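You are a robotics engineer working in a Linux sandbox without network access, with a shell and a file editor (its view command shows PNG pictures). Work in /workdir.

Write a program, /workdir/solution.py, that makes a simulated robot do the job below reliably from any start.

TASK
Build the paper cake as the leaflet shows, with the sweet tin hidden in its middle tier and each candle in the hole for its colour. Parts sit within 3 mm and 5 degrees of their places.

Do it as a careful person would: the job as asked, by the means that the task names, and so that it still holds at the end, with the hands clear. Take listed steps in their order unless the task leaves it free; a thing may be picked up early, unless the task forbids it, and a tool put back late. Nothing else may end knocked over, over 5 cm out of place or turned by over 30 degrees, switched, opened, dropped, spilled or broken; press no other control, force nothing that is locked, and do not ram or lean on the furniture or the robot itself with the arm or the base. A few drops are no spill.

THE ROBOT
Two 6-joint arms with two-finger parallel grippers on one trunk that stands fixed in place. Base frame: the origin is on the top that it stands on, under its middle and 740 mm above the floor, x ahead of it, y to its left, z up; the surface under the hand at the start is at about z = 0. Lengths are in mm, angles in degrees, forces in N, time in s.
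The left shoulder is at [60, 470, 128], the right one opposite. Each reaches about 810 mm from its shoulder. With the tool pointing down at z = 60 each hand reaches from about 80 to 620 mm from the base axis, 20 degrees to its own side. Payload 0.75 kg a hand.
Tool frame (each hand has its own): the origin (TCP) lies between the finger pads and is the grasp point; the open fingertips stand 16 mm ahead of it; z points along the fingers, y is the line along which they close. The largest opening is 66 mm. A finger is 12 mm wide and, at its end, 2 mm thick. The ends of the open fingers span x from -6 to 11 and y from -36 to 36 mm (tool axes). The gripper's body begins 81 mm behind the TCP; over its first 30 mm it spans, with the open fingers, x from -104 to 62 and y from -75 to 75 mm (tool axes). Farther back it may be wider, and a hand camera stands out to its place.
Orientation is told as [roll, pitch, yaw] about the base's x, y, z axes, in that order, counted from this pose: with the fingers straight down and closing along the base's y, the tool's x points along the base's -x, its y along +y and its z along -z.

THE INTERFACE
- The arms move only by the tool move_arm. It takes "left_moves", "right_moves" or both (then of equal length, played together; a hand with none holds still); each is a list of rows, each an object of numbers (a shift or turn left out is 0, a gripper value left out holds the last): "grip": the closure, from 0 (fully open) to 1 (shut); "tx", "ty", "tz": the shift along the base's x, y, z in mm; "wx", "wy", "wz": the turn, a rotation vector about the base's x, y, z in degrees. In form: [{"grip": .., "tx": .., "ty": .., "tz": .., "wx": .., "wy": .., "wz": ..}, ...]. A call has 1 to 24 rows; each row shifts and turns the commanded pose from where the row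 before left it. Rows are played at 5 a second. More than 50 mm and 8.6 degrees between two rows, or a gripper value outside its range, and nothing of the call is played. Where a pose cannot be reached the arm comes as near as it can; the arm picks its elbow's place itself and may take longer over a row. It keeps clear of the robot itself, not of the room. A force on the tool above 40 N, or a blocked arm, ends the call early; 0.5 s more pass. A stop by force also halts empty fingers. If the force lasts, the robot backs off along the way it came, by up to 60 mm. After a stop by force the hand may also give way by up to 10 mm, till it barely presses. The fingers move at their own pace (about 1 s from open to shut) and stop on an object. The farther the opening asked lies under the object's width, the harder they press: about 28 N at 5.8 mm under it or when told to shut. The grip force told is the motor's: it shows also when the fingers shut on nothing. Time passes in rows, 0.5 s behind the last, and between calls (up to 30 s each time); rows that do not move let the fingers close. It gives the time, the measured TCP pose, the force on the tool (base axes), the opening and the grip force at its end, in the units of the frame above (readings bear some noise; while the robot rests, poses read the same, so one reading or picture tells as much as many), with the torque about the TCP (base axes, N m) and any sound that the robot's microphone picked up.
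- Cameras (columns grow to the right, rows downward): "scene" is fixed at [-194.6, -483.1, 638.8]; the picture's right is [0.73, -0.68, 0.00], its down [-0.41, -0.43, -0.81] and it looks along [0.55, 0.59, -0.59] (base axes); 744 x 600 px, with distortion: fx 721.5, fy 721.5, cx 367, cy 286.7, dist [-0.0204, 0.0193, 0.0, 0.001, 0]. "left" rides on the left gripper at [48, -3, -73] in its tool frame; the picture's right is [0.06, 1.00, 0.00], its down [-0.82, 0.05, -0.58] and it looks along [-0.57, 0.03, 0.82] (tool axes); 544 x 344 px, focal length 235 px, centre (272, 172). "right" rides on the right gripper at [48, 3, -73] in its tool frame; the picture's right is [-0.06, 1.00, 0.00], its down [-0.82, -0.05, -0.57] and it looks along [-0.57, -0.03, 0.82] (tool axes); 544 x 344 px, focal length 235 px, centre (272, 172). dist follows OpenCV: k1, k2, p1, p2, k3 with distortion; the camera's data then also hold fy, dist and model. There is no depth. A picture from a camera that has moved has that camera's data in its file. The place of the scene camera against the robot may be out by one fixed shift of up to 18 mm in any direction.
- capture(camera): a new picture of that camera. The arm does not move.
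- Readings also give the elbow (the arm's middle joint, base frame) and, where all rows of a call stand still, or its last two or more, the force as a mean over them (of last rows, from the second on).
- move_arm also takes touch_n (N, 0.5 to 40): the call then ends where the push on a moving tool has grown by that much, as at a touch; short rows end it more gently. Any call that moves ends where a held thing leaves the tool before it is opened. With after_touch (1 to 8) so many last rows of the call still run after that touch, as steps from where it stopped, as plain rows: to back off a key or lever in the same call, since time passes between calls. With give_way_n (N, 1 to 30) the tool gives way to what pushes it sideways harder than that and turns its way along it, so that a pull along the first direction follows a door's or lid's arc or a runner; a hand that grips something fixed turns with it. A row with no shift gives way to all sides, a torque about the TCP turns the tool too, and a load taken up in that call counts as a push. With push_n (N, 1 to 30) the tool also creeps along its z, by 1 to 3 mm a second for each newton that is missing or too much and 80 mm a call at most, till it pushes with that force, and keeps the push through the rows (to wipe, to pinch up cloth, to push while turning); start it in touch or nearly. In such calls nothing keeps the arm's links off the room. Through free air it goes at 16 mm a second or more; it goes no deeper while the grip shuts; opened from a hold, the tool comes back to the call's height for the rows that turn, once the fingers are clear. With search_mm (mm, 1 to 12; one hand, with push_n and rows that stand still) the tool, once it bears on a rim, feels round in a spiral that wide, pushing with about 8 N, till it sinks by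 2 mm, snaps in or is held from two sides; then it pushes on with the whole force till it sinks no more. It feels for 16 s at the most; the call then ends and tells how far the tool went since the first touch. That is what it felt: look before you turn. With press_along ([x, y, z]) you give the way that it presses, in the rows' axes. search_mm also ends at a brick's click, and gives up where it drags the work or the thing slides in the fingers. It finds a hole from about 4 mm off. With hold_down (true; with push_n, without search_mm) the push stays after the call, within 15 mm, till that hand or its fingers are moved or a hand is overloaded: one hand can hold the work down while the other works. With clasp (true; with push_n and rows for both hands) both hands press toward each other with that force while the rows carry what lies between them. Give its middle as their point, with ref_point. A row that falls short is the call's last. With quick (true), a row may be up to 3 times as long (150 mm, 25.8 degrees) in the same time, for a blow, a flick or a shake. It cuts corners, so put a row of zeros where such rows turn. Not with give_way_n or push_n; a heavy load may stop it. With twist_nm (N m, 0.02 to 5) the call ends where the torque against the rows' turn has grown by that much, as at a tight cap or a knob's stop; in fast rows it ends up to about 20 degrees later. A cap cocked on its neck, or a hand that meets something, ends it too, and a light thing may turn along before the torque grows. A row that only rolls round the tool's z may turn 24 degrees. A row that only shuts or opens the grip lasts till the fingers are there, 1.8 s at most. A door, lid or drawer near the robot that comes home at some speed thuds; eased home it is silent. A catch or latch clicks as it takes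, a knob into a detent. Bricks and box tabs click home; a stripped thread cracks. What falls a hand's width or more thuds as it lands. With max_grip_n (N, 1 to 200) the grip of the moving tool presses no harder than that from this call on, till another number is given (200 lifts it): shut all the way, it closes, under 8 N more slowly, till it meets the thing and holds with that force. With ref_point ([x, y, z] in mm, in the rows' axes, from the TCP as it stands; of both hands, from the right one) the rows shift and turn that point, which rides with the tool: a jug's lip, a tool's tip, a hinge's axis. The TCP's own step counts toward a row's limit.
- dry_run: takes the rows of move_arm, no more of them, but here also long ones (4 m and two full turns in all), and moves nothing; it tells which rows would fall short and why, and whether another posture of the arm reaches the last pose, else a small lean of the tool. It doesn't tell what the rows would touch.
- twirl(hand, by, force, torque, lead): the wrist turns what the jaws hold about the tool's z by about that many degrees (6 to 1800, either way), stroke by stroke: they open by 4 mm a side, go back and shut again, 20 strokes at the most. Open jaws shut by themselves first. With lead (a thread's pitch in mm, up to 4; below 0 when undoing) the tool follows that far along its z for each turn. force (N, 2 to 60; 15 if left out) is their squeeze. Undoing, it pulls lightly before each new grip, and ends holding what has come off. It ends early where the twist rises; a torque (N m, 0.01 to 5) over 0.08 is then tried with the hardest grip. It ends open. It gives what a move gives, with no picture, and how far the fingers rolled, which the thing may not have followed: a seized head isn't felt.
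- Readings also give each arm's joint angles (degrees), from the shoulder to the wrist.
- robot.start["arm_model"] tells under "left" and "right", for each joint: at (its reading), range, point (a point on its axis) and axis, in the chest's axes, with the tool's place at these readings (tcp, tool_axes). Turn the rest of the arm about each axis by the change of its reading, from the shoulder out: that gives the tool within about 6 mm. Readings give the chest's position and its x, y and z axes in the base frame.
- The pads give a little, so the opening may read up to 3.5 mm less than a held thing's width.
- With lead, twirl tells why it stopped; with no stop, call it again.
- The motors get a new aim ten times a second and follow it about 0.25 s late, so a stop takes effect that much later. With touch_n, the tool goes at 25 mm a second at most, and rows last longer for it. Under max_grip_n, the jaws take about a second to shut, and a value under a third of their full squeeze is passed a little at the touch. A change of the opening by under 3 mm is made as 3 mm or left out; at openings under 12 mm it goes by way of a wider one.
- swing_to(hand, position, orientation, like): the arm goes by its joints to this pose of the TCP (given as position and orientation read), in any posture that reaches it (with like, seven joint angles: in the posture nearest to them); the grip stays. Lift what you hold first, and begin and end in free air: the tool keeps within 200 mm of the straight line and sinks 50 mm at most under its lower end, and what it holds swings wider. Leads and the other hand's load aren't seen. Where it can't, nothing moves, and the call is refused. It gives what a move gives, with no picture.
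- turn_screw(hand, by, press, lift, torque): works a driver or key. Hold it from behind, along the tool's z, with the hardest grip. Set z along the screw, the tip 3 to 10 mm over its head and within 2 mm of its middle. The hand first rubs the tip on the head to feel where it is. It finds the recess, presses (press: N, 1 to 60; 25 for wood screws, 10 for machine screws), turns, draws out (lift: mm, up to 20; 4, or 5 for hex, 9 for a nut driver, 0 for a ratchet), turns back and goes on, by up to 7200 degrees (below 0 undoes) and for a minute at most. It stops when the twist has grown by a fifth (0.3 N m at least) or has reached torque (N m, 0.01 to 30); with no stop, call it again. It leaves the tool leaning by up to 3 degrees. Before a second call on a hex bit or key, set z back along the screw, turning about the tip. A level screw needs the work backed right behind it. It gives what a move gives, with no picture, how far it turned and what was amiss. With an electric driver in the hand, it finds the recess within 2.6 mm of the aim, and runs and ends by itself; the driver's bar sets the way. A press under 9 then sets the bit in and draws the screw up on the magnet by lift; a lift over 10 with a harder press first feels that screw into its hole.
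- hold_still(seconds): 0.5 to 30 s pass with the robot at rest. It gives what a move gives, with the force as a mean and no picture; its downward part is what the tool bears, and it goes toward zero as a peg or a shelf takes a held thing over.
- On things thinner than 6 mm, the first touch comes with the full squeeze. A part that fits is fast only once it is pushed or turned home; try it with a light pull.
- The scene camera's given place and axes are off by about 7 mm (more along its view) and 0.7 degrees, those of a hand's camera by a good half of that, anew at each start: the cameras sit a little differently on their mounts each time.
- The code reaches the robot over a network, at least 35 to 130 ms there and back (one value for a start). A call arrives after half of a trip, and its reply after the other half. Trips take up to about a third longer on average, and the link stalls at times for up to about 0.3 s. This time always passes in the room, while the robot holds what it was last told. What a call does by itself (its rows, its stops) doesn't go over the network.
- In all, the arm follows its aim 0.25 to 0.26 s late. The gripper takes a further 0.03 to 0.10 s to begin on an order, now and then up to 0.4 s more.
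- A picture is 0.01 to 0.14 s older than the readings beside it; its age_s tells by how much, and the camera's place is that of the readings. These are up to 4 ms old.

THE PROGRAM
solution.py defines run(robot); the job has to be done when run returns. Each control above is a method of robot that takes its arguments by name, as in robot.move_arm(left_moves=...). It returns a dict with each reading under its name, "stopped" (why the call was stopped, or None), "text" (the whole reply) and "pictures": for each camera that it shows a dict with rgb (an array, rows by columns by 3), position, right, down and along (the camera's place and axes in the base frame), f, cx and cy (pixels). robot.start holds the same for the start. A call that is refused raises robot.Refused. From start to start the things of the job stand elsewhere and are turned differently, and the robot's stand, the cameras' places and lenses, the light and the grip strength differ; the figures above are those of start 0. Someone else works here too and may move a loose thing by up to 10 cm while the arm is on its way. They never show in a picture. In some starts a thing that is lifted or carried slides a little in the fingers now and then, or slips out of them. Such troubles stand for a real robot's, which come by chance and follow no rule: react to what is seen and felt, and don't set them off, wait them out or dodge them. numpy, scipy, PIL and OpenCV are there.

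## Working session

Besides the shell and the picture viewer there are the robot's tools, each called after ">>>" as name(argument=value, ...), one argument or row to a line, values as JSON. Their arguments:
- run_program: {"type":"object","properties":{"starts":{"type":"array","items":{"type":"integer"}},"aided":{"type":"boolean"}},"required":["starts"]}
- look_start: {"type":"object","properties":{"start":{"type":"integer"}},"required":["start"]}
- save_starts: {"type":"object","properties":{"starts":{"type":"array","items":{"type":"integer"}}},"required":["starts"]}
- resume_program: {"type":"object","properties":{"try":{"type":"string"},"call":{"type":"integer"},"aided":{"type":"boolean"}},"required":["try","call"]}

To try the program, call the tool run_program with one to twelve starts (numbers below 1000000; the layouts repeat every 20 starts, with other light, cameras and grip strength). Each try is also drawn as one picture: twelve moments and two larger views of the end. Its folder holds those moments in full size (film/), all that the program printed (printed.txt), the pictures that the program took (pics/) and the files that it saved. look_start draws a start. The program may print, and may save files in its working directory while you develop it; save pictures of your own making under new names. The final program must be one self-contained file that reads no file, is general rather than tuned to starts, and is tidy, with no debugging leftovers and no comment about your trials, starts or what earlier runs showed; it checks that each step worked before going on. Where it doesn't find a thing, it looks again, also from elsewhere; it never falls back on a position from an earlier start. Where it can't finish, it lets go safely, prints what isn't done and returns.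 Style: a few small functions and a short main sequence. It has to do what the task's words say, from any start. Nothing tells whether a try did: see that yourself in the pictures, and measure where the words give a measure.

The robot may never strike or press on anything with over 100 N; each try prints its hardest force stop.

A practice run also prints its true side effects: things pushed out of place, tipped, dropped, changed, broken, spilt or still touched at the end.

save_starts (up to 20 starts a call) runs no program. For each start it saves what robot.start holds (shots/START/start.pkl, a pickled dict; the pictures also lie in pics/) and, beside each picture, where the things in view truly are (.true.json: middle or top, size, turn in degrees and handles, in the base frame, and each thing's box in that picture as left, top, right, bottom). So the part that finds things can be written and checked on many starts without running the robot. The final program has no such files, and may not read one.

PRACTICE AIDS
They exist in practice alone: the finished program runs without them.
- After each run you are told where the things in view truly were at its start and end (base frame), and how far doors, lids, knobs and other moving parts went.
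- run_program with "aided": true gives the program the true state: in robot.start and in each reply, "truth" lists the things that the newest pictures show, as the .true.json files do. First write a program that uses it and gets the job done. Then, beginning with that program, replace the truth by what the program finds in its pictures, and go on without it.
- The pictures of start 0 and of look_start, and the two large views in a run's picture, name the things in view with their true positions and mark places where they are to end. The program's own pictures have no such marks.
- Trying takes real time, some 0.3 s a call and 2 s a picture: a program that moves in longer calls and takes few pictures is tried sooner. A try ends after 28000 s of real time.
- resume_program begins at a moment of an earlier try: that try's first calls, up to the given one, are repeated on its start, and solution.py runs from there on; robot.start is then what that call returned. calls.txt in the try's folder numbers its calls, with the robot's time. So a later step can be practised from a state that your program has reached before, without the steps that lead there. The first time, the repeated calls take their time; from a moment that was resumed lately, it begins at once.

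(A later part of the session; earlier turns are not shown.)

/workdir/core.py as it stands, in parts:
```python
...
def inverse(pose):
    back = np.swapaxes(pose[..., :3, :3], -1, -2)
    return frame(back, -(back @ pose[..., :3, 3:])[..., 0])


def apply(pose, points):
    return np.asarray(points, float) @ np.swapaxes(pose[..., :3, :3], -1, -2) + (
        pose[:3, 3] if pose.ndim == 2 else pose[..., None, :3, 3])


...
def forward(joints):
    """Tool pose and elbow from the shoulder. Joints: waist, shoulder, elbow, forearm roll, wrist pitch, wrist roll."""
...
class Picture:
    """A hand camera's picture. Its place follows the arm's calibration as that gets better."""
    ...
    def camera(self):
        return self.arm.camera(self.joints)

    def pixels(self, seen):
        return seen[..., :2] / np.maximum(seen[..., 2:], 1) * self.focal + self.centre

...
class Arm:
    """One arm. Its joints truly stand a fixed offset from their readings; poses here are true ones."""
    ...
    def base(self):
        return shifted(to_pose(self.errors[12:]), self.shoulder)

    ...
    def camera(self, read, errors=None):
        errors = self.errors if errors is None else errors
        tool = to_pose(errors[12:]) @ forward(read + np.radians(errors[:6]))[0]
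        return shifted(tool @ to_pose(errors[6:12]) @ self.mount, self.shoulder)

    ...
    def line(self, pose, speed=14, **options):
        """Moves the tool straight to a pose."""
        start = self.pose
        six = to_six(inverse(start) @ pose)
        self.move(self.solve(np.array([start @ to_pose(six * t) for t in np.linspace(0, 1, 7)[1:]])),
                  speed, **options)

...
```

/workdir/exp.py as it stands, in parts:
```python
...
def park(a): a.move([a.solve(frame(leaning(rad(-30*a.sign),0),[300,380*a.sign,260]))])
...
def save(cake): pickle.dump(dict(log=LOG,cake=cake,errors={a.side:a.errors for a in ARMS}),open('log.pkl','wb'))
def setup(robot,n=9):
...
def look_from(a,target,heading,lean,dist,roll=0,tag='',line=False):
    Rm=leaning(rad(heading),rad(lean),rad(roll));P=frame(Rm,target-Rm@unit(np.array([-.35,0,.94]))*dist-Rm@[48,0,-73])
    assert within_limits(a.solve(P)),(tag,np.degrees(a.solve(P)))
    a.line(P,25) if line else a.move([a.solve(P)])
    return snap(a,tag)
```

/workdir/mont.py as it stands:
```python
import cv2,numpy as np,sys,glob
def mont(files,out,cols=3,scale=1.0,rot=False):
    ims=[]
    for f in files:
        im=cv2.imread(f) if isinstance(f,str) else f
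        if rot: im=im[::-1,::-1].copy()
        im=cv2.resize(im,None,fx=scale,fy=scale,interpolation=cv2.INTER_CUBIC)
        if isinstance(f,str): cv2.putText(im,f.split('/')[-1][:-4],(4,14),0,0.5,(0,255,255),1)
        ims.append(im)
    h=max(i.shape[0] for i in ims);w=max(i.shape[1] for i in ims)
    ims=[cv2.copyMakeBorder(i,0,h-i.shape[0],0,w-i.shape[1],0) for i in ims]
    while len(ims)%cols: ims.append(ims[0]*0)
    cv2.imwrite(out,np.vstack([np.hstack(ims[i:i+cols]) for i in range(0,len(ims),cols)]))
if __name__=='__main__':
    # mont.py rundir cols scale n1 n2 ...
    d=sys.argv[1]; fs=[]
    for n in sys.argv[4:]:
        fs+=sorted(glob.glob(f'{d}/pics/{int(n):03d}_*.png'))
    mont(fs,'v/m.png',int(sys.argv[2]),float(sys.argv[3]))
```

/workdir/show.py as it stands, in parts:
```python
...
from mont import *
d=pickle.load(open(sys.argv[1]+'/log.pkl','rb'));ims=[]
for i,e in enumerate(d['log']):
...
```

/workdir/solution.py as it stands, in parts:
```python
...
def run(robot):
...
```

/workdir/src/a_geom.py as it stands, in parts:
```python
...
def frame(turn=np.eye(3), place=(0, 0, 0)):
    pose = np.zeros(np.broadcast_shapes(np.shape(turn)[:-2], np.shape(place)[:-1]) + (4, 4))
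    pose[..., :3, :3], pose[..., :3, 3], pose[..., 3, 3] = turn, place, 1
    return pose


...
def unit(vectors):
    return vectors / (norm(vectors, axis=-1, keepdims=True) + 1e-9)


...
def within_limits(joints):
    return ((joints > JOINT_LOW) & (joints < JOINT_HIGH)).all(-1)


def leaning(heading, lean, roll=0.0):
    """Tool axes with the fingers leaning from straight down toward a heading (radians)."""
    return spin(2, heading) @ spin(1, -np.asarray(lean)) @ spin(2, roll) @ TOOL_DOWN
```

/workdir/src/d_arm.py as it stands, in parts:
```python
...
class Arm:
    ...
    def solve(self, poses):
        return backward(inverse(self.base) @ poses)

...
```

View /workdir/v/m.png

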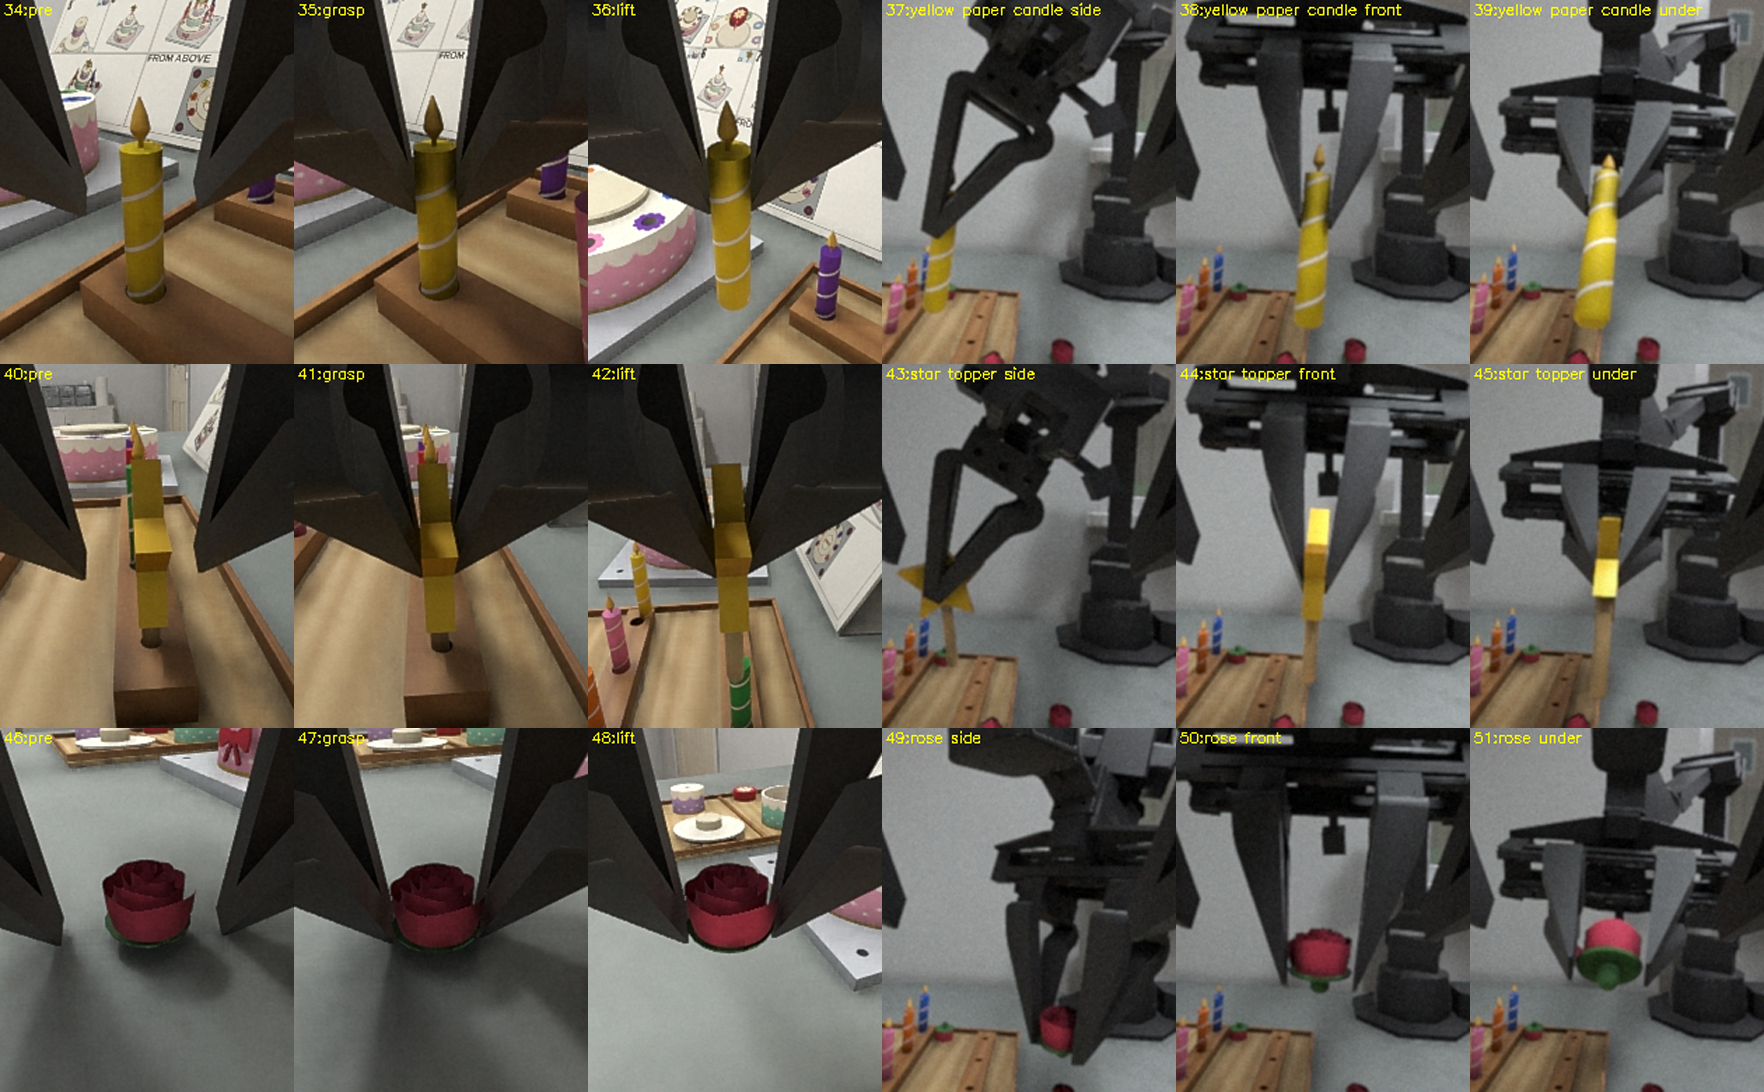

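```bash
cd /workdir && cat > meas.py <<'EOF'
from core import *
import core,pickle,sys
from mont import mont
np.set_printoptions(precision=2,suppress=True,linewidth=170)
rad=np.radians
class FakeRobot:
    def __init__(s,k=0): s.start=pickle.load(open(f'/workdir/shots/{k}/start.pkl','rb'))
def load(run,k=None):
    d=pickle.load(open(run+'/log.pkl','rb'))
    k=int(run.split('start')[-1])%20
    r=FakeRobot(k);A={s:Arm(r,s) for s in('left','right')}
    for s in A: A[s].errors=d['errors'][s]
    P=[]
    for e in d['log']:
        a=A[e['side']];a.read=e['read'];a.opening=e['opening'];p=Picture(a,e['shot']);p.e=e;P.append(p)
    return d,A,P
def tool(A,e,side):
    a=A[side];return a.base@forward(e['all'][side][0]+rad(a.errors[:6]))[0]
def rectify(p,T,u,v,o,ur,vr,res=.1):
    """image on plane through o (frame T) with axes u,v; grid lines every 5"""
    us=np.arange(ur[0],ur[1],res);vs=np.arange(vr[1],vr[0],-res)
    pts=np.array(o)+us[None,:,None]*np.array(u)+vs[:,None,None]*np.array(v)
    px=p.pixels(apply(inverse(p.camera)@T,pts)).astype(np.float32)
    im=cv2.remap(p.e['shot']['rgb'][...,::-1].copy(),px[...,0],px[...,1],cv2.INTER_CUBIC)
    im=(255*(im/255.)**.6).astype(np.uint8);ov=im.copy()
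    st=10 if ur[1]-ur[0]>70 else 5
    for x in range(int(np.ceil(ur[0]/st))*st,int(ur[1]),st):
        c=int((x-ur[0])/res);cv2.line(ov,(c,0),(c,im.shape[0]),(255,255,0));cv2.putText(im,str(x),(c+1,10),0,.33,(0,255,255)) if x%(2*st)==0 else 0
    for y in range(int(np.ceil(vr[0]/st))*st,int(vr[1]),st):
        c=int((vr[1]-y)/res);cv2.line(ov,(0,c),(im.shape[1],c),(255,255,0));cv2.putText(im,str(y),(1,c-1),0,.33,(0,255,255)) if y%(2*st)==0 else 0
    return cv2.addWeighted(im,.8,ov,.2,0)
EOF
cat > t3.py <<'EOF'
from meas import *
d,A,P=load('runs/005_start0')
X,Y,Z=np.eye(3)
ims=[]
for i,u,o in((30,X,[0,0,0]),(33,X,[0,0,0]),(32,Y,[0,0,0])):
    T=tool(A,P[i].e,'left');print(i,apply(inverse(T),P[i].camera[:3,3]),P[i].e['all']['left'][1])
    ims.append(rectify(P[i],T,u,-Z,o,(-110,90),(-30,230),.36))
mont(ims,'v/m.png',3,1)
EOF
python t3.py
```

```text
30 [  -0.19 -227.35 -104.93] 14.4
33 [  36.2   225.41 -105.57] 65.9
32 [-232.26    1.33  -84.09] 11.7
```

View /workdir/v/m.png

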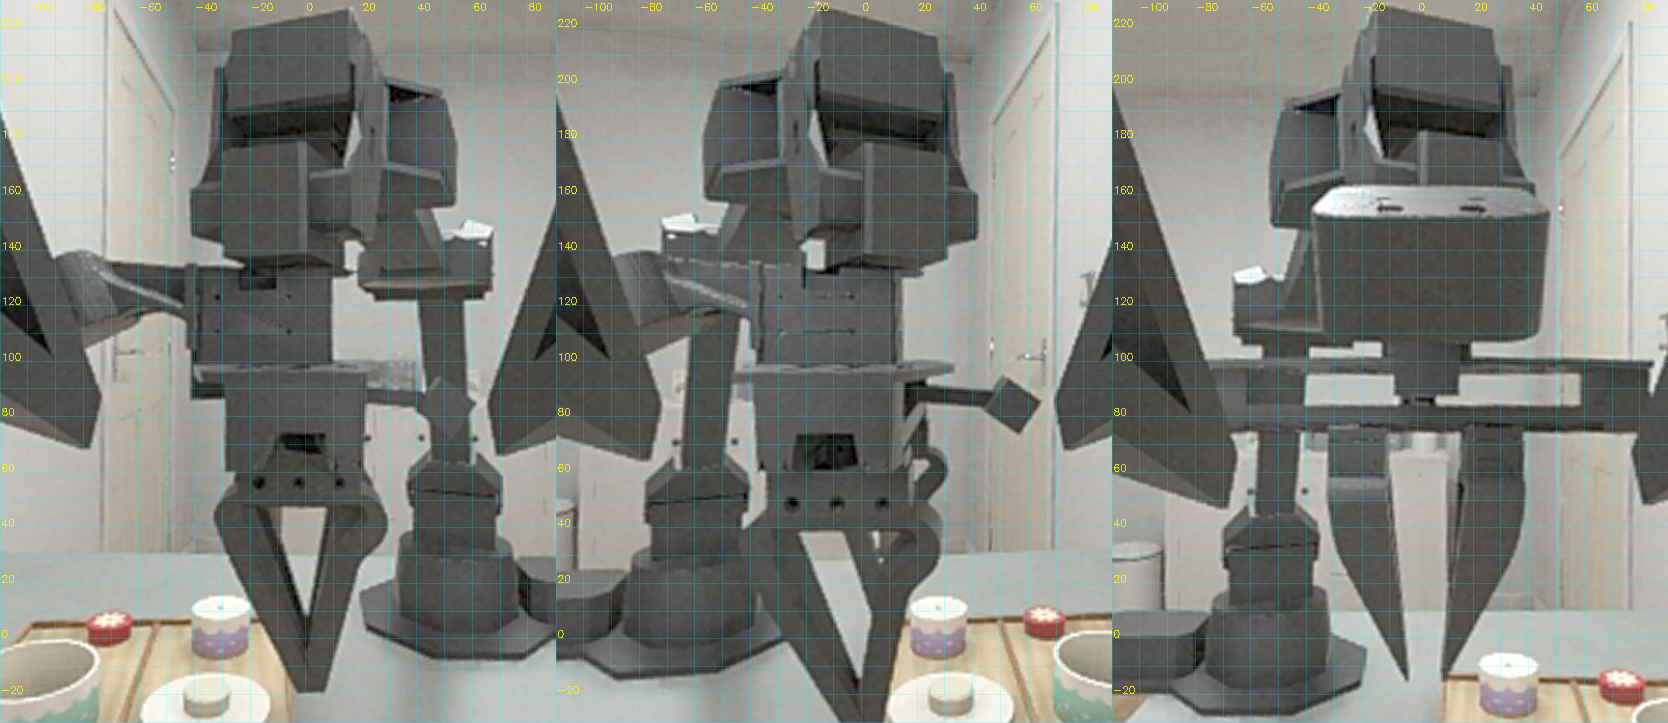

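```bash
cd /workdir && cat > t3.py <<'EOF'
from meas import *
d,A,P=load('runs/005_start0')
X,Y,Z=np.eye(3)
ims=[]
for i,lean,hold in((35,35,'right'),(36,35,'right'),(37,35,'right'),(38,35,'right'),(42,35,'right'),(43,35,'right'),(44,35,'right'),(48,25,'right'),(50,25,'right')):
    T=tool(A,P[i].e,hold)@frame(leaning(0,rad(lean)).T);eye=apply(inverse(T),P[i].camera[:3,3]);print(i,eye)
    u=unit(np.cross(Z,eye))
    ims.append(rectify(P[i],T,u,Z,[0,0,0],(-25,25) if i==43 else (-16,16),(-62,32),.13))
cv2.imwrite('v/m.png',np.hstack(ims)[:,:2400])
EOF
python t3.py
```

```text
35 [-88.29   2.64  33.8 ]
36 [-88.29   2.64  33.8 ]
37 [-13.13 173.59  31.15]
38 [140.57   4.57  12.18]
42 [-88.29   2.64  33.8 ]
43 [-26.19 174.46  49.54]
44 [140.7    3.74  14.01]
48 [-81.08   2.64  48.62]
50 [132.16   3.51  25.22]
```

View /workdir/v/m.png

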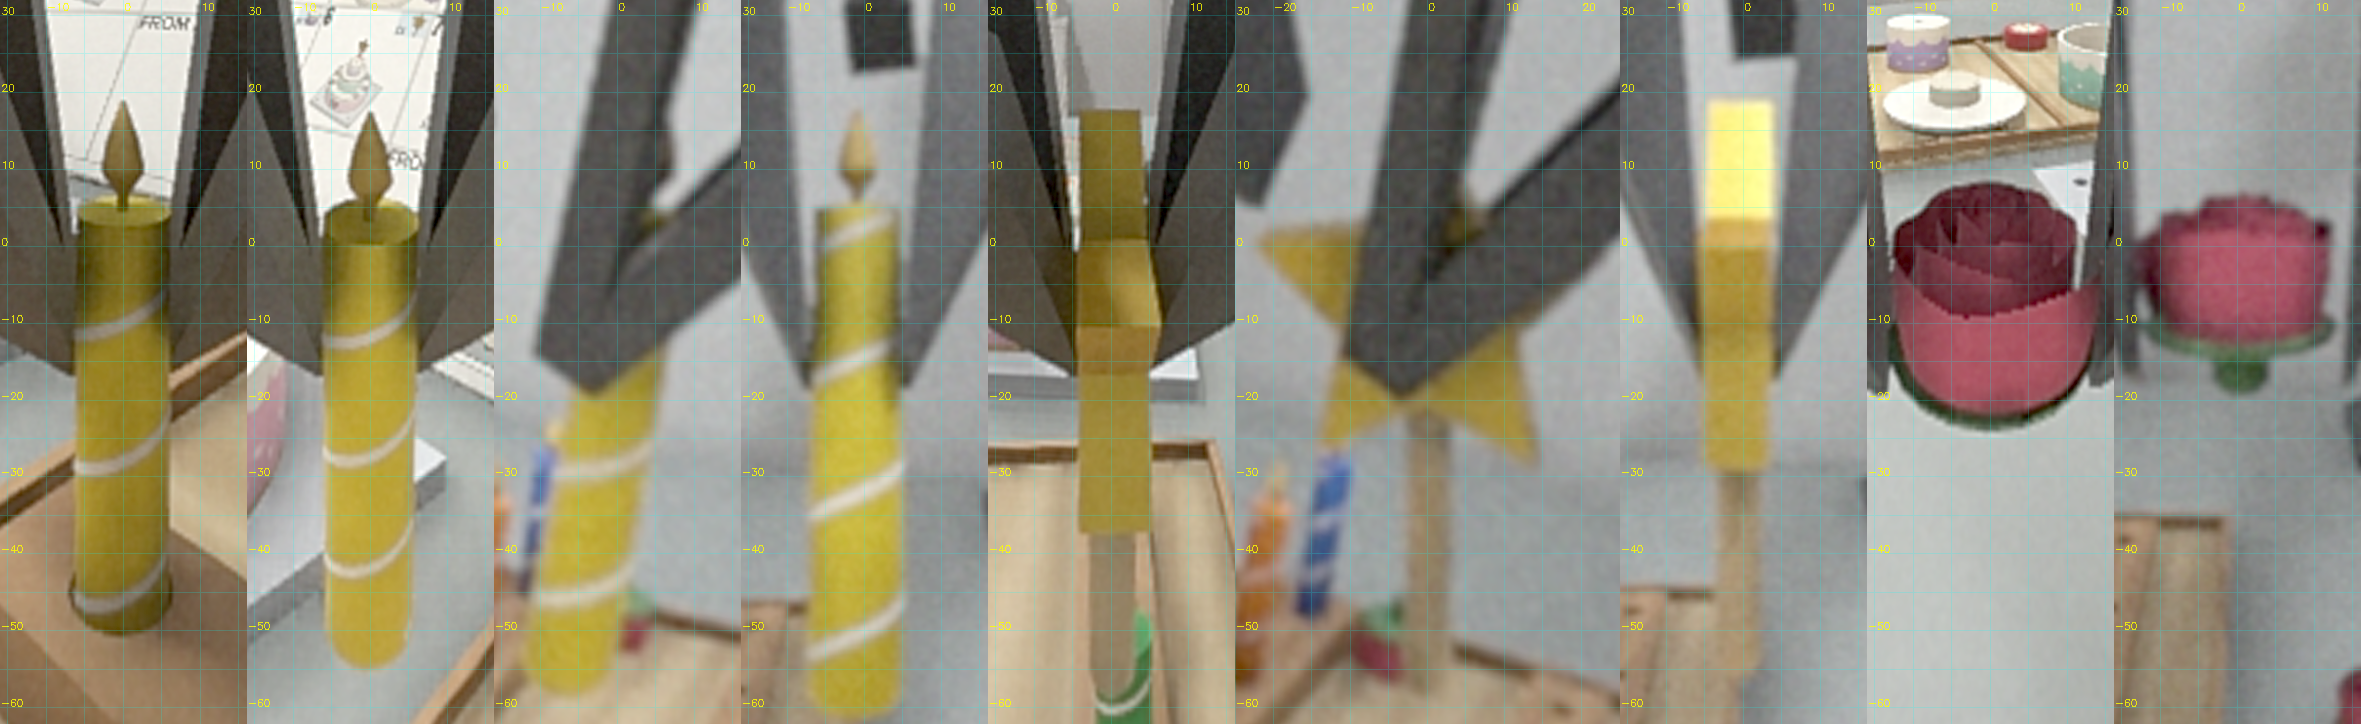

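```bash
cd /workdir
cat > solution.py <<'EOF'
import sys; sys.path.insert(0,'/workdir')
from exp import *
def run(robot):
    L,R,cake,off,S=setup(robot)
    try:
        for a in (L,R):
            s=a.sign
            for tgt,hd,ln,dist in (((420,330),-10,0,330),((400,170),-45,0,330),((230,120),-70,-10,330),((230,330),-50,-20,330),((400,280),-75,15,300),((520,100),-25,35,400)):
                look_from(a,np.array([tgt[0],tgt[1]*s,20.]),hd*s,ln,dist,tag='survey')
            park(a)
    finally: save(cake)
EOF
cat > t4.py <<'EOF'
from meas import *
import exp
r=FakeRobot(0)
for side in('left','right'):
    a=Arm(r,side);s=a.sign
    for tgt,hd,ln,dist in (((420,330),-10,0,330),((400,170),-45,0,330),((230,120),-70,-10,330),((230,330),-50,-20,330),((400,280),-75,15,300),((520,100),-25,35,400)):
        Rm=leaning(rad(hd*s),rad(ln));P=frame(Rm,np.array([tgt[0],tgt[1]*s,20.])-Rm@unit(np.array([-.35,0,.94]))*dist-Rm@[48,0,-73])
        print(P[:3,3],np.degrees(a.solve(P)),within_limits(a.solve(P)))
EOF
python t4.py
```

```text
[353.87 341.66 256.26] [-23.59  -7.18  92.75   0.    94.43 -13.59] True
[352.52 217.48 256.26] [-40.8   5.6  77.6   0.   96.8   4.2] True
[221.41 143.59 264.33] [-64.24   8.27  73.11   1.05 108.57   6.01] True
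[241.38 316.44 264.98] [-42.43 -10.12  96.47   2.82 113.47   8.24] True
[371.89 384.92 206.38] [ -6.7  -10.76 107.32 -14.22  78.14  70.59] True
[295.1  204.87 214.74] [-58.81 -19.15 119.2   23.81  52.25 -43.87] True
[ 353.87 -341.66  256.26] [23.59 -7.18 92.75  0.   94.43 13.59] True
[ 352.52 -217.48  256.26] [40.8  5.6 77.6  0.  96.8 -4.2] True
[ 221.41 -143.59  264.33] [ 64.24   8.27  73.11  -1.05 108.57  -6.01] True
[ 241.38 -316.44  264.98] [ 42.43 -10.12  96.47  -2.82 113.47  -8.24] True
[ 371.89 -384.92  206.38] [  6.7  -10.76 107.32  14.22  78.14 -70.59] True
[ 295.1  -204.87  214.74] [ 58.81 -19.15 119.2  -23.81  52.25  43.87] True
```

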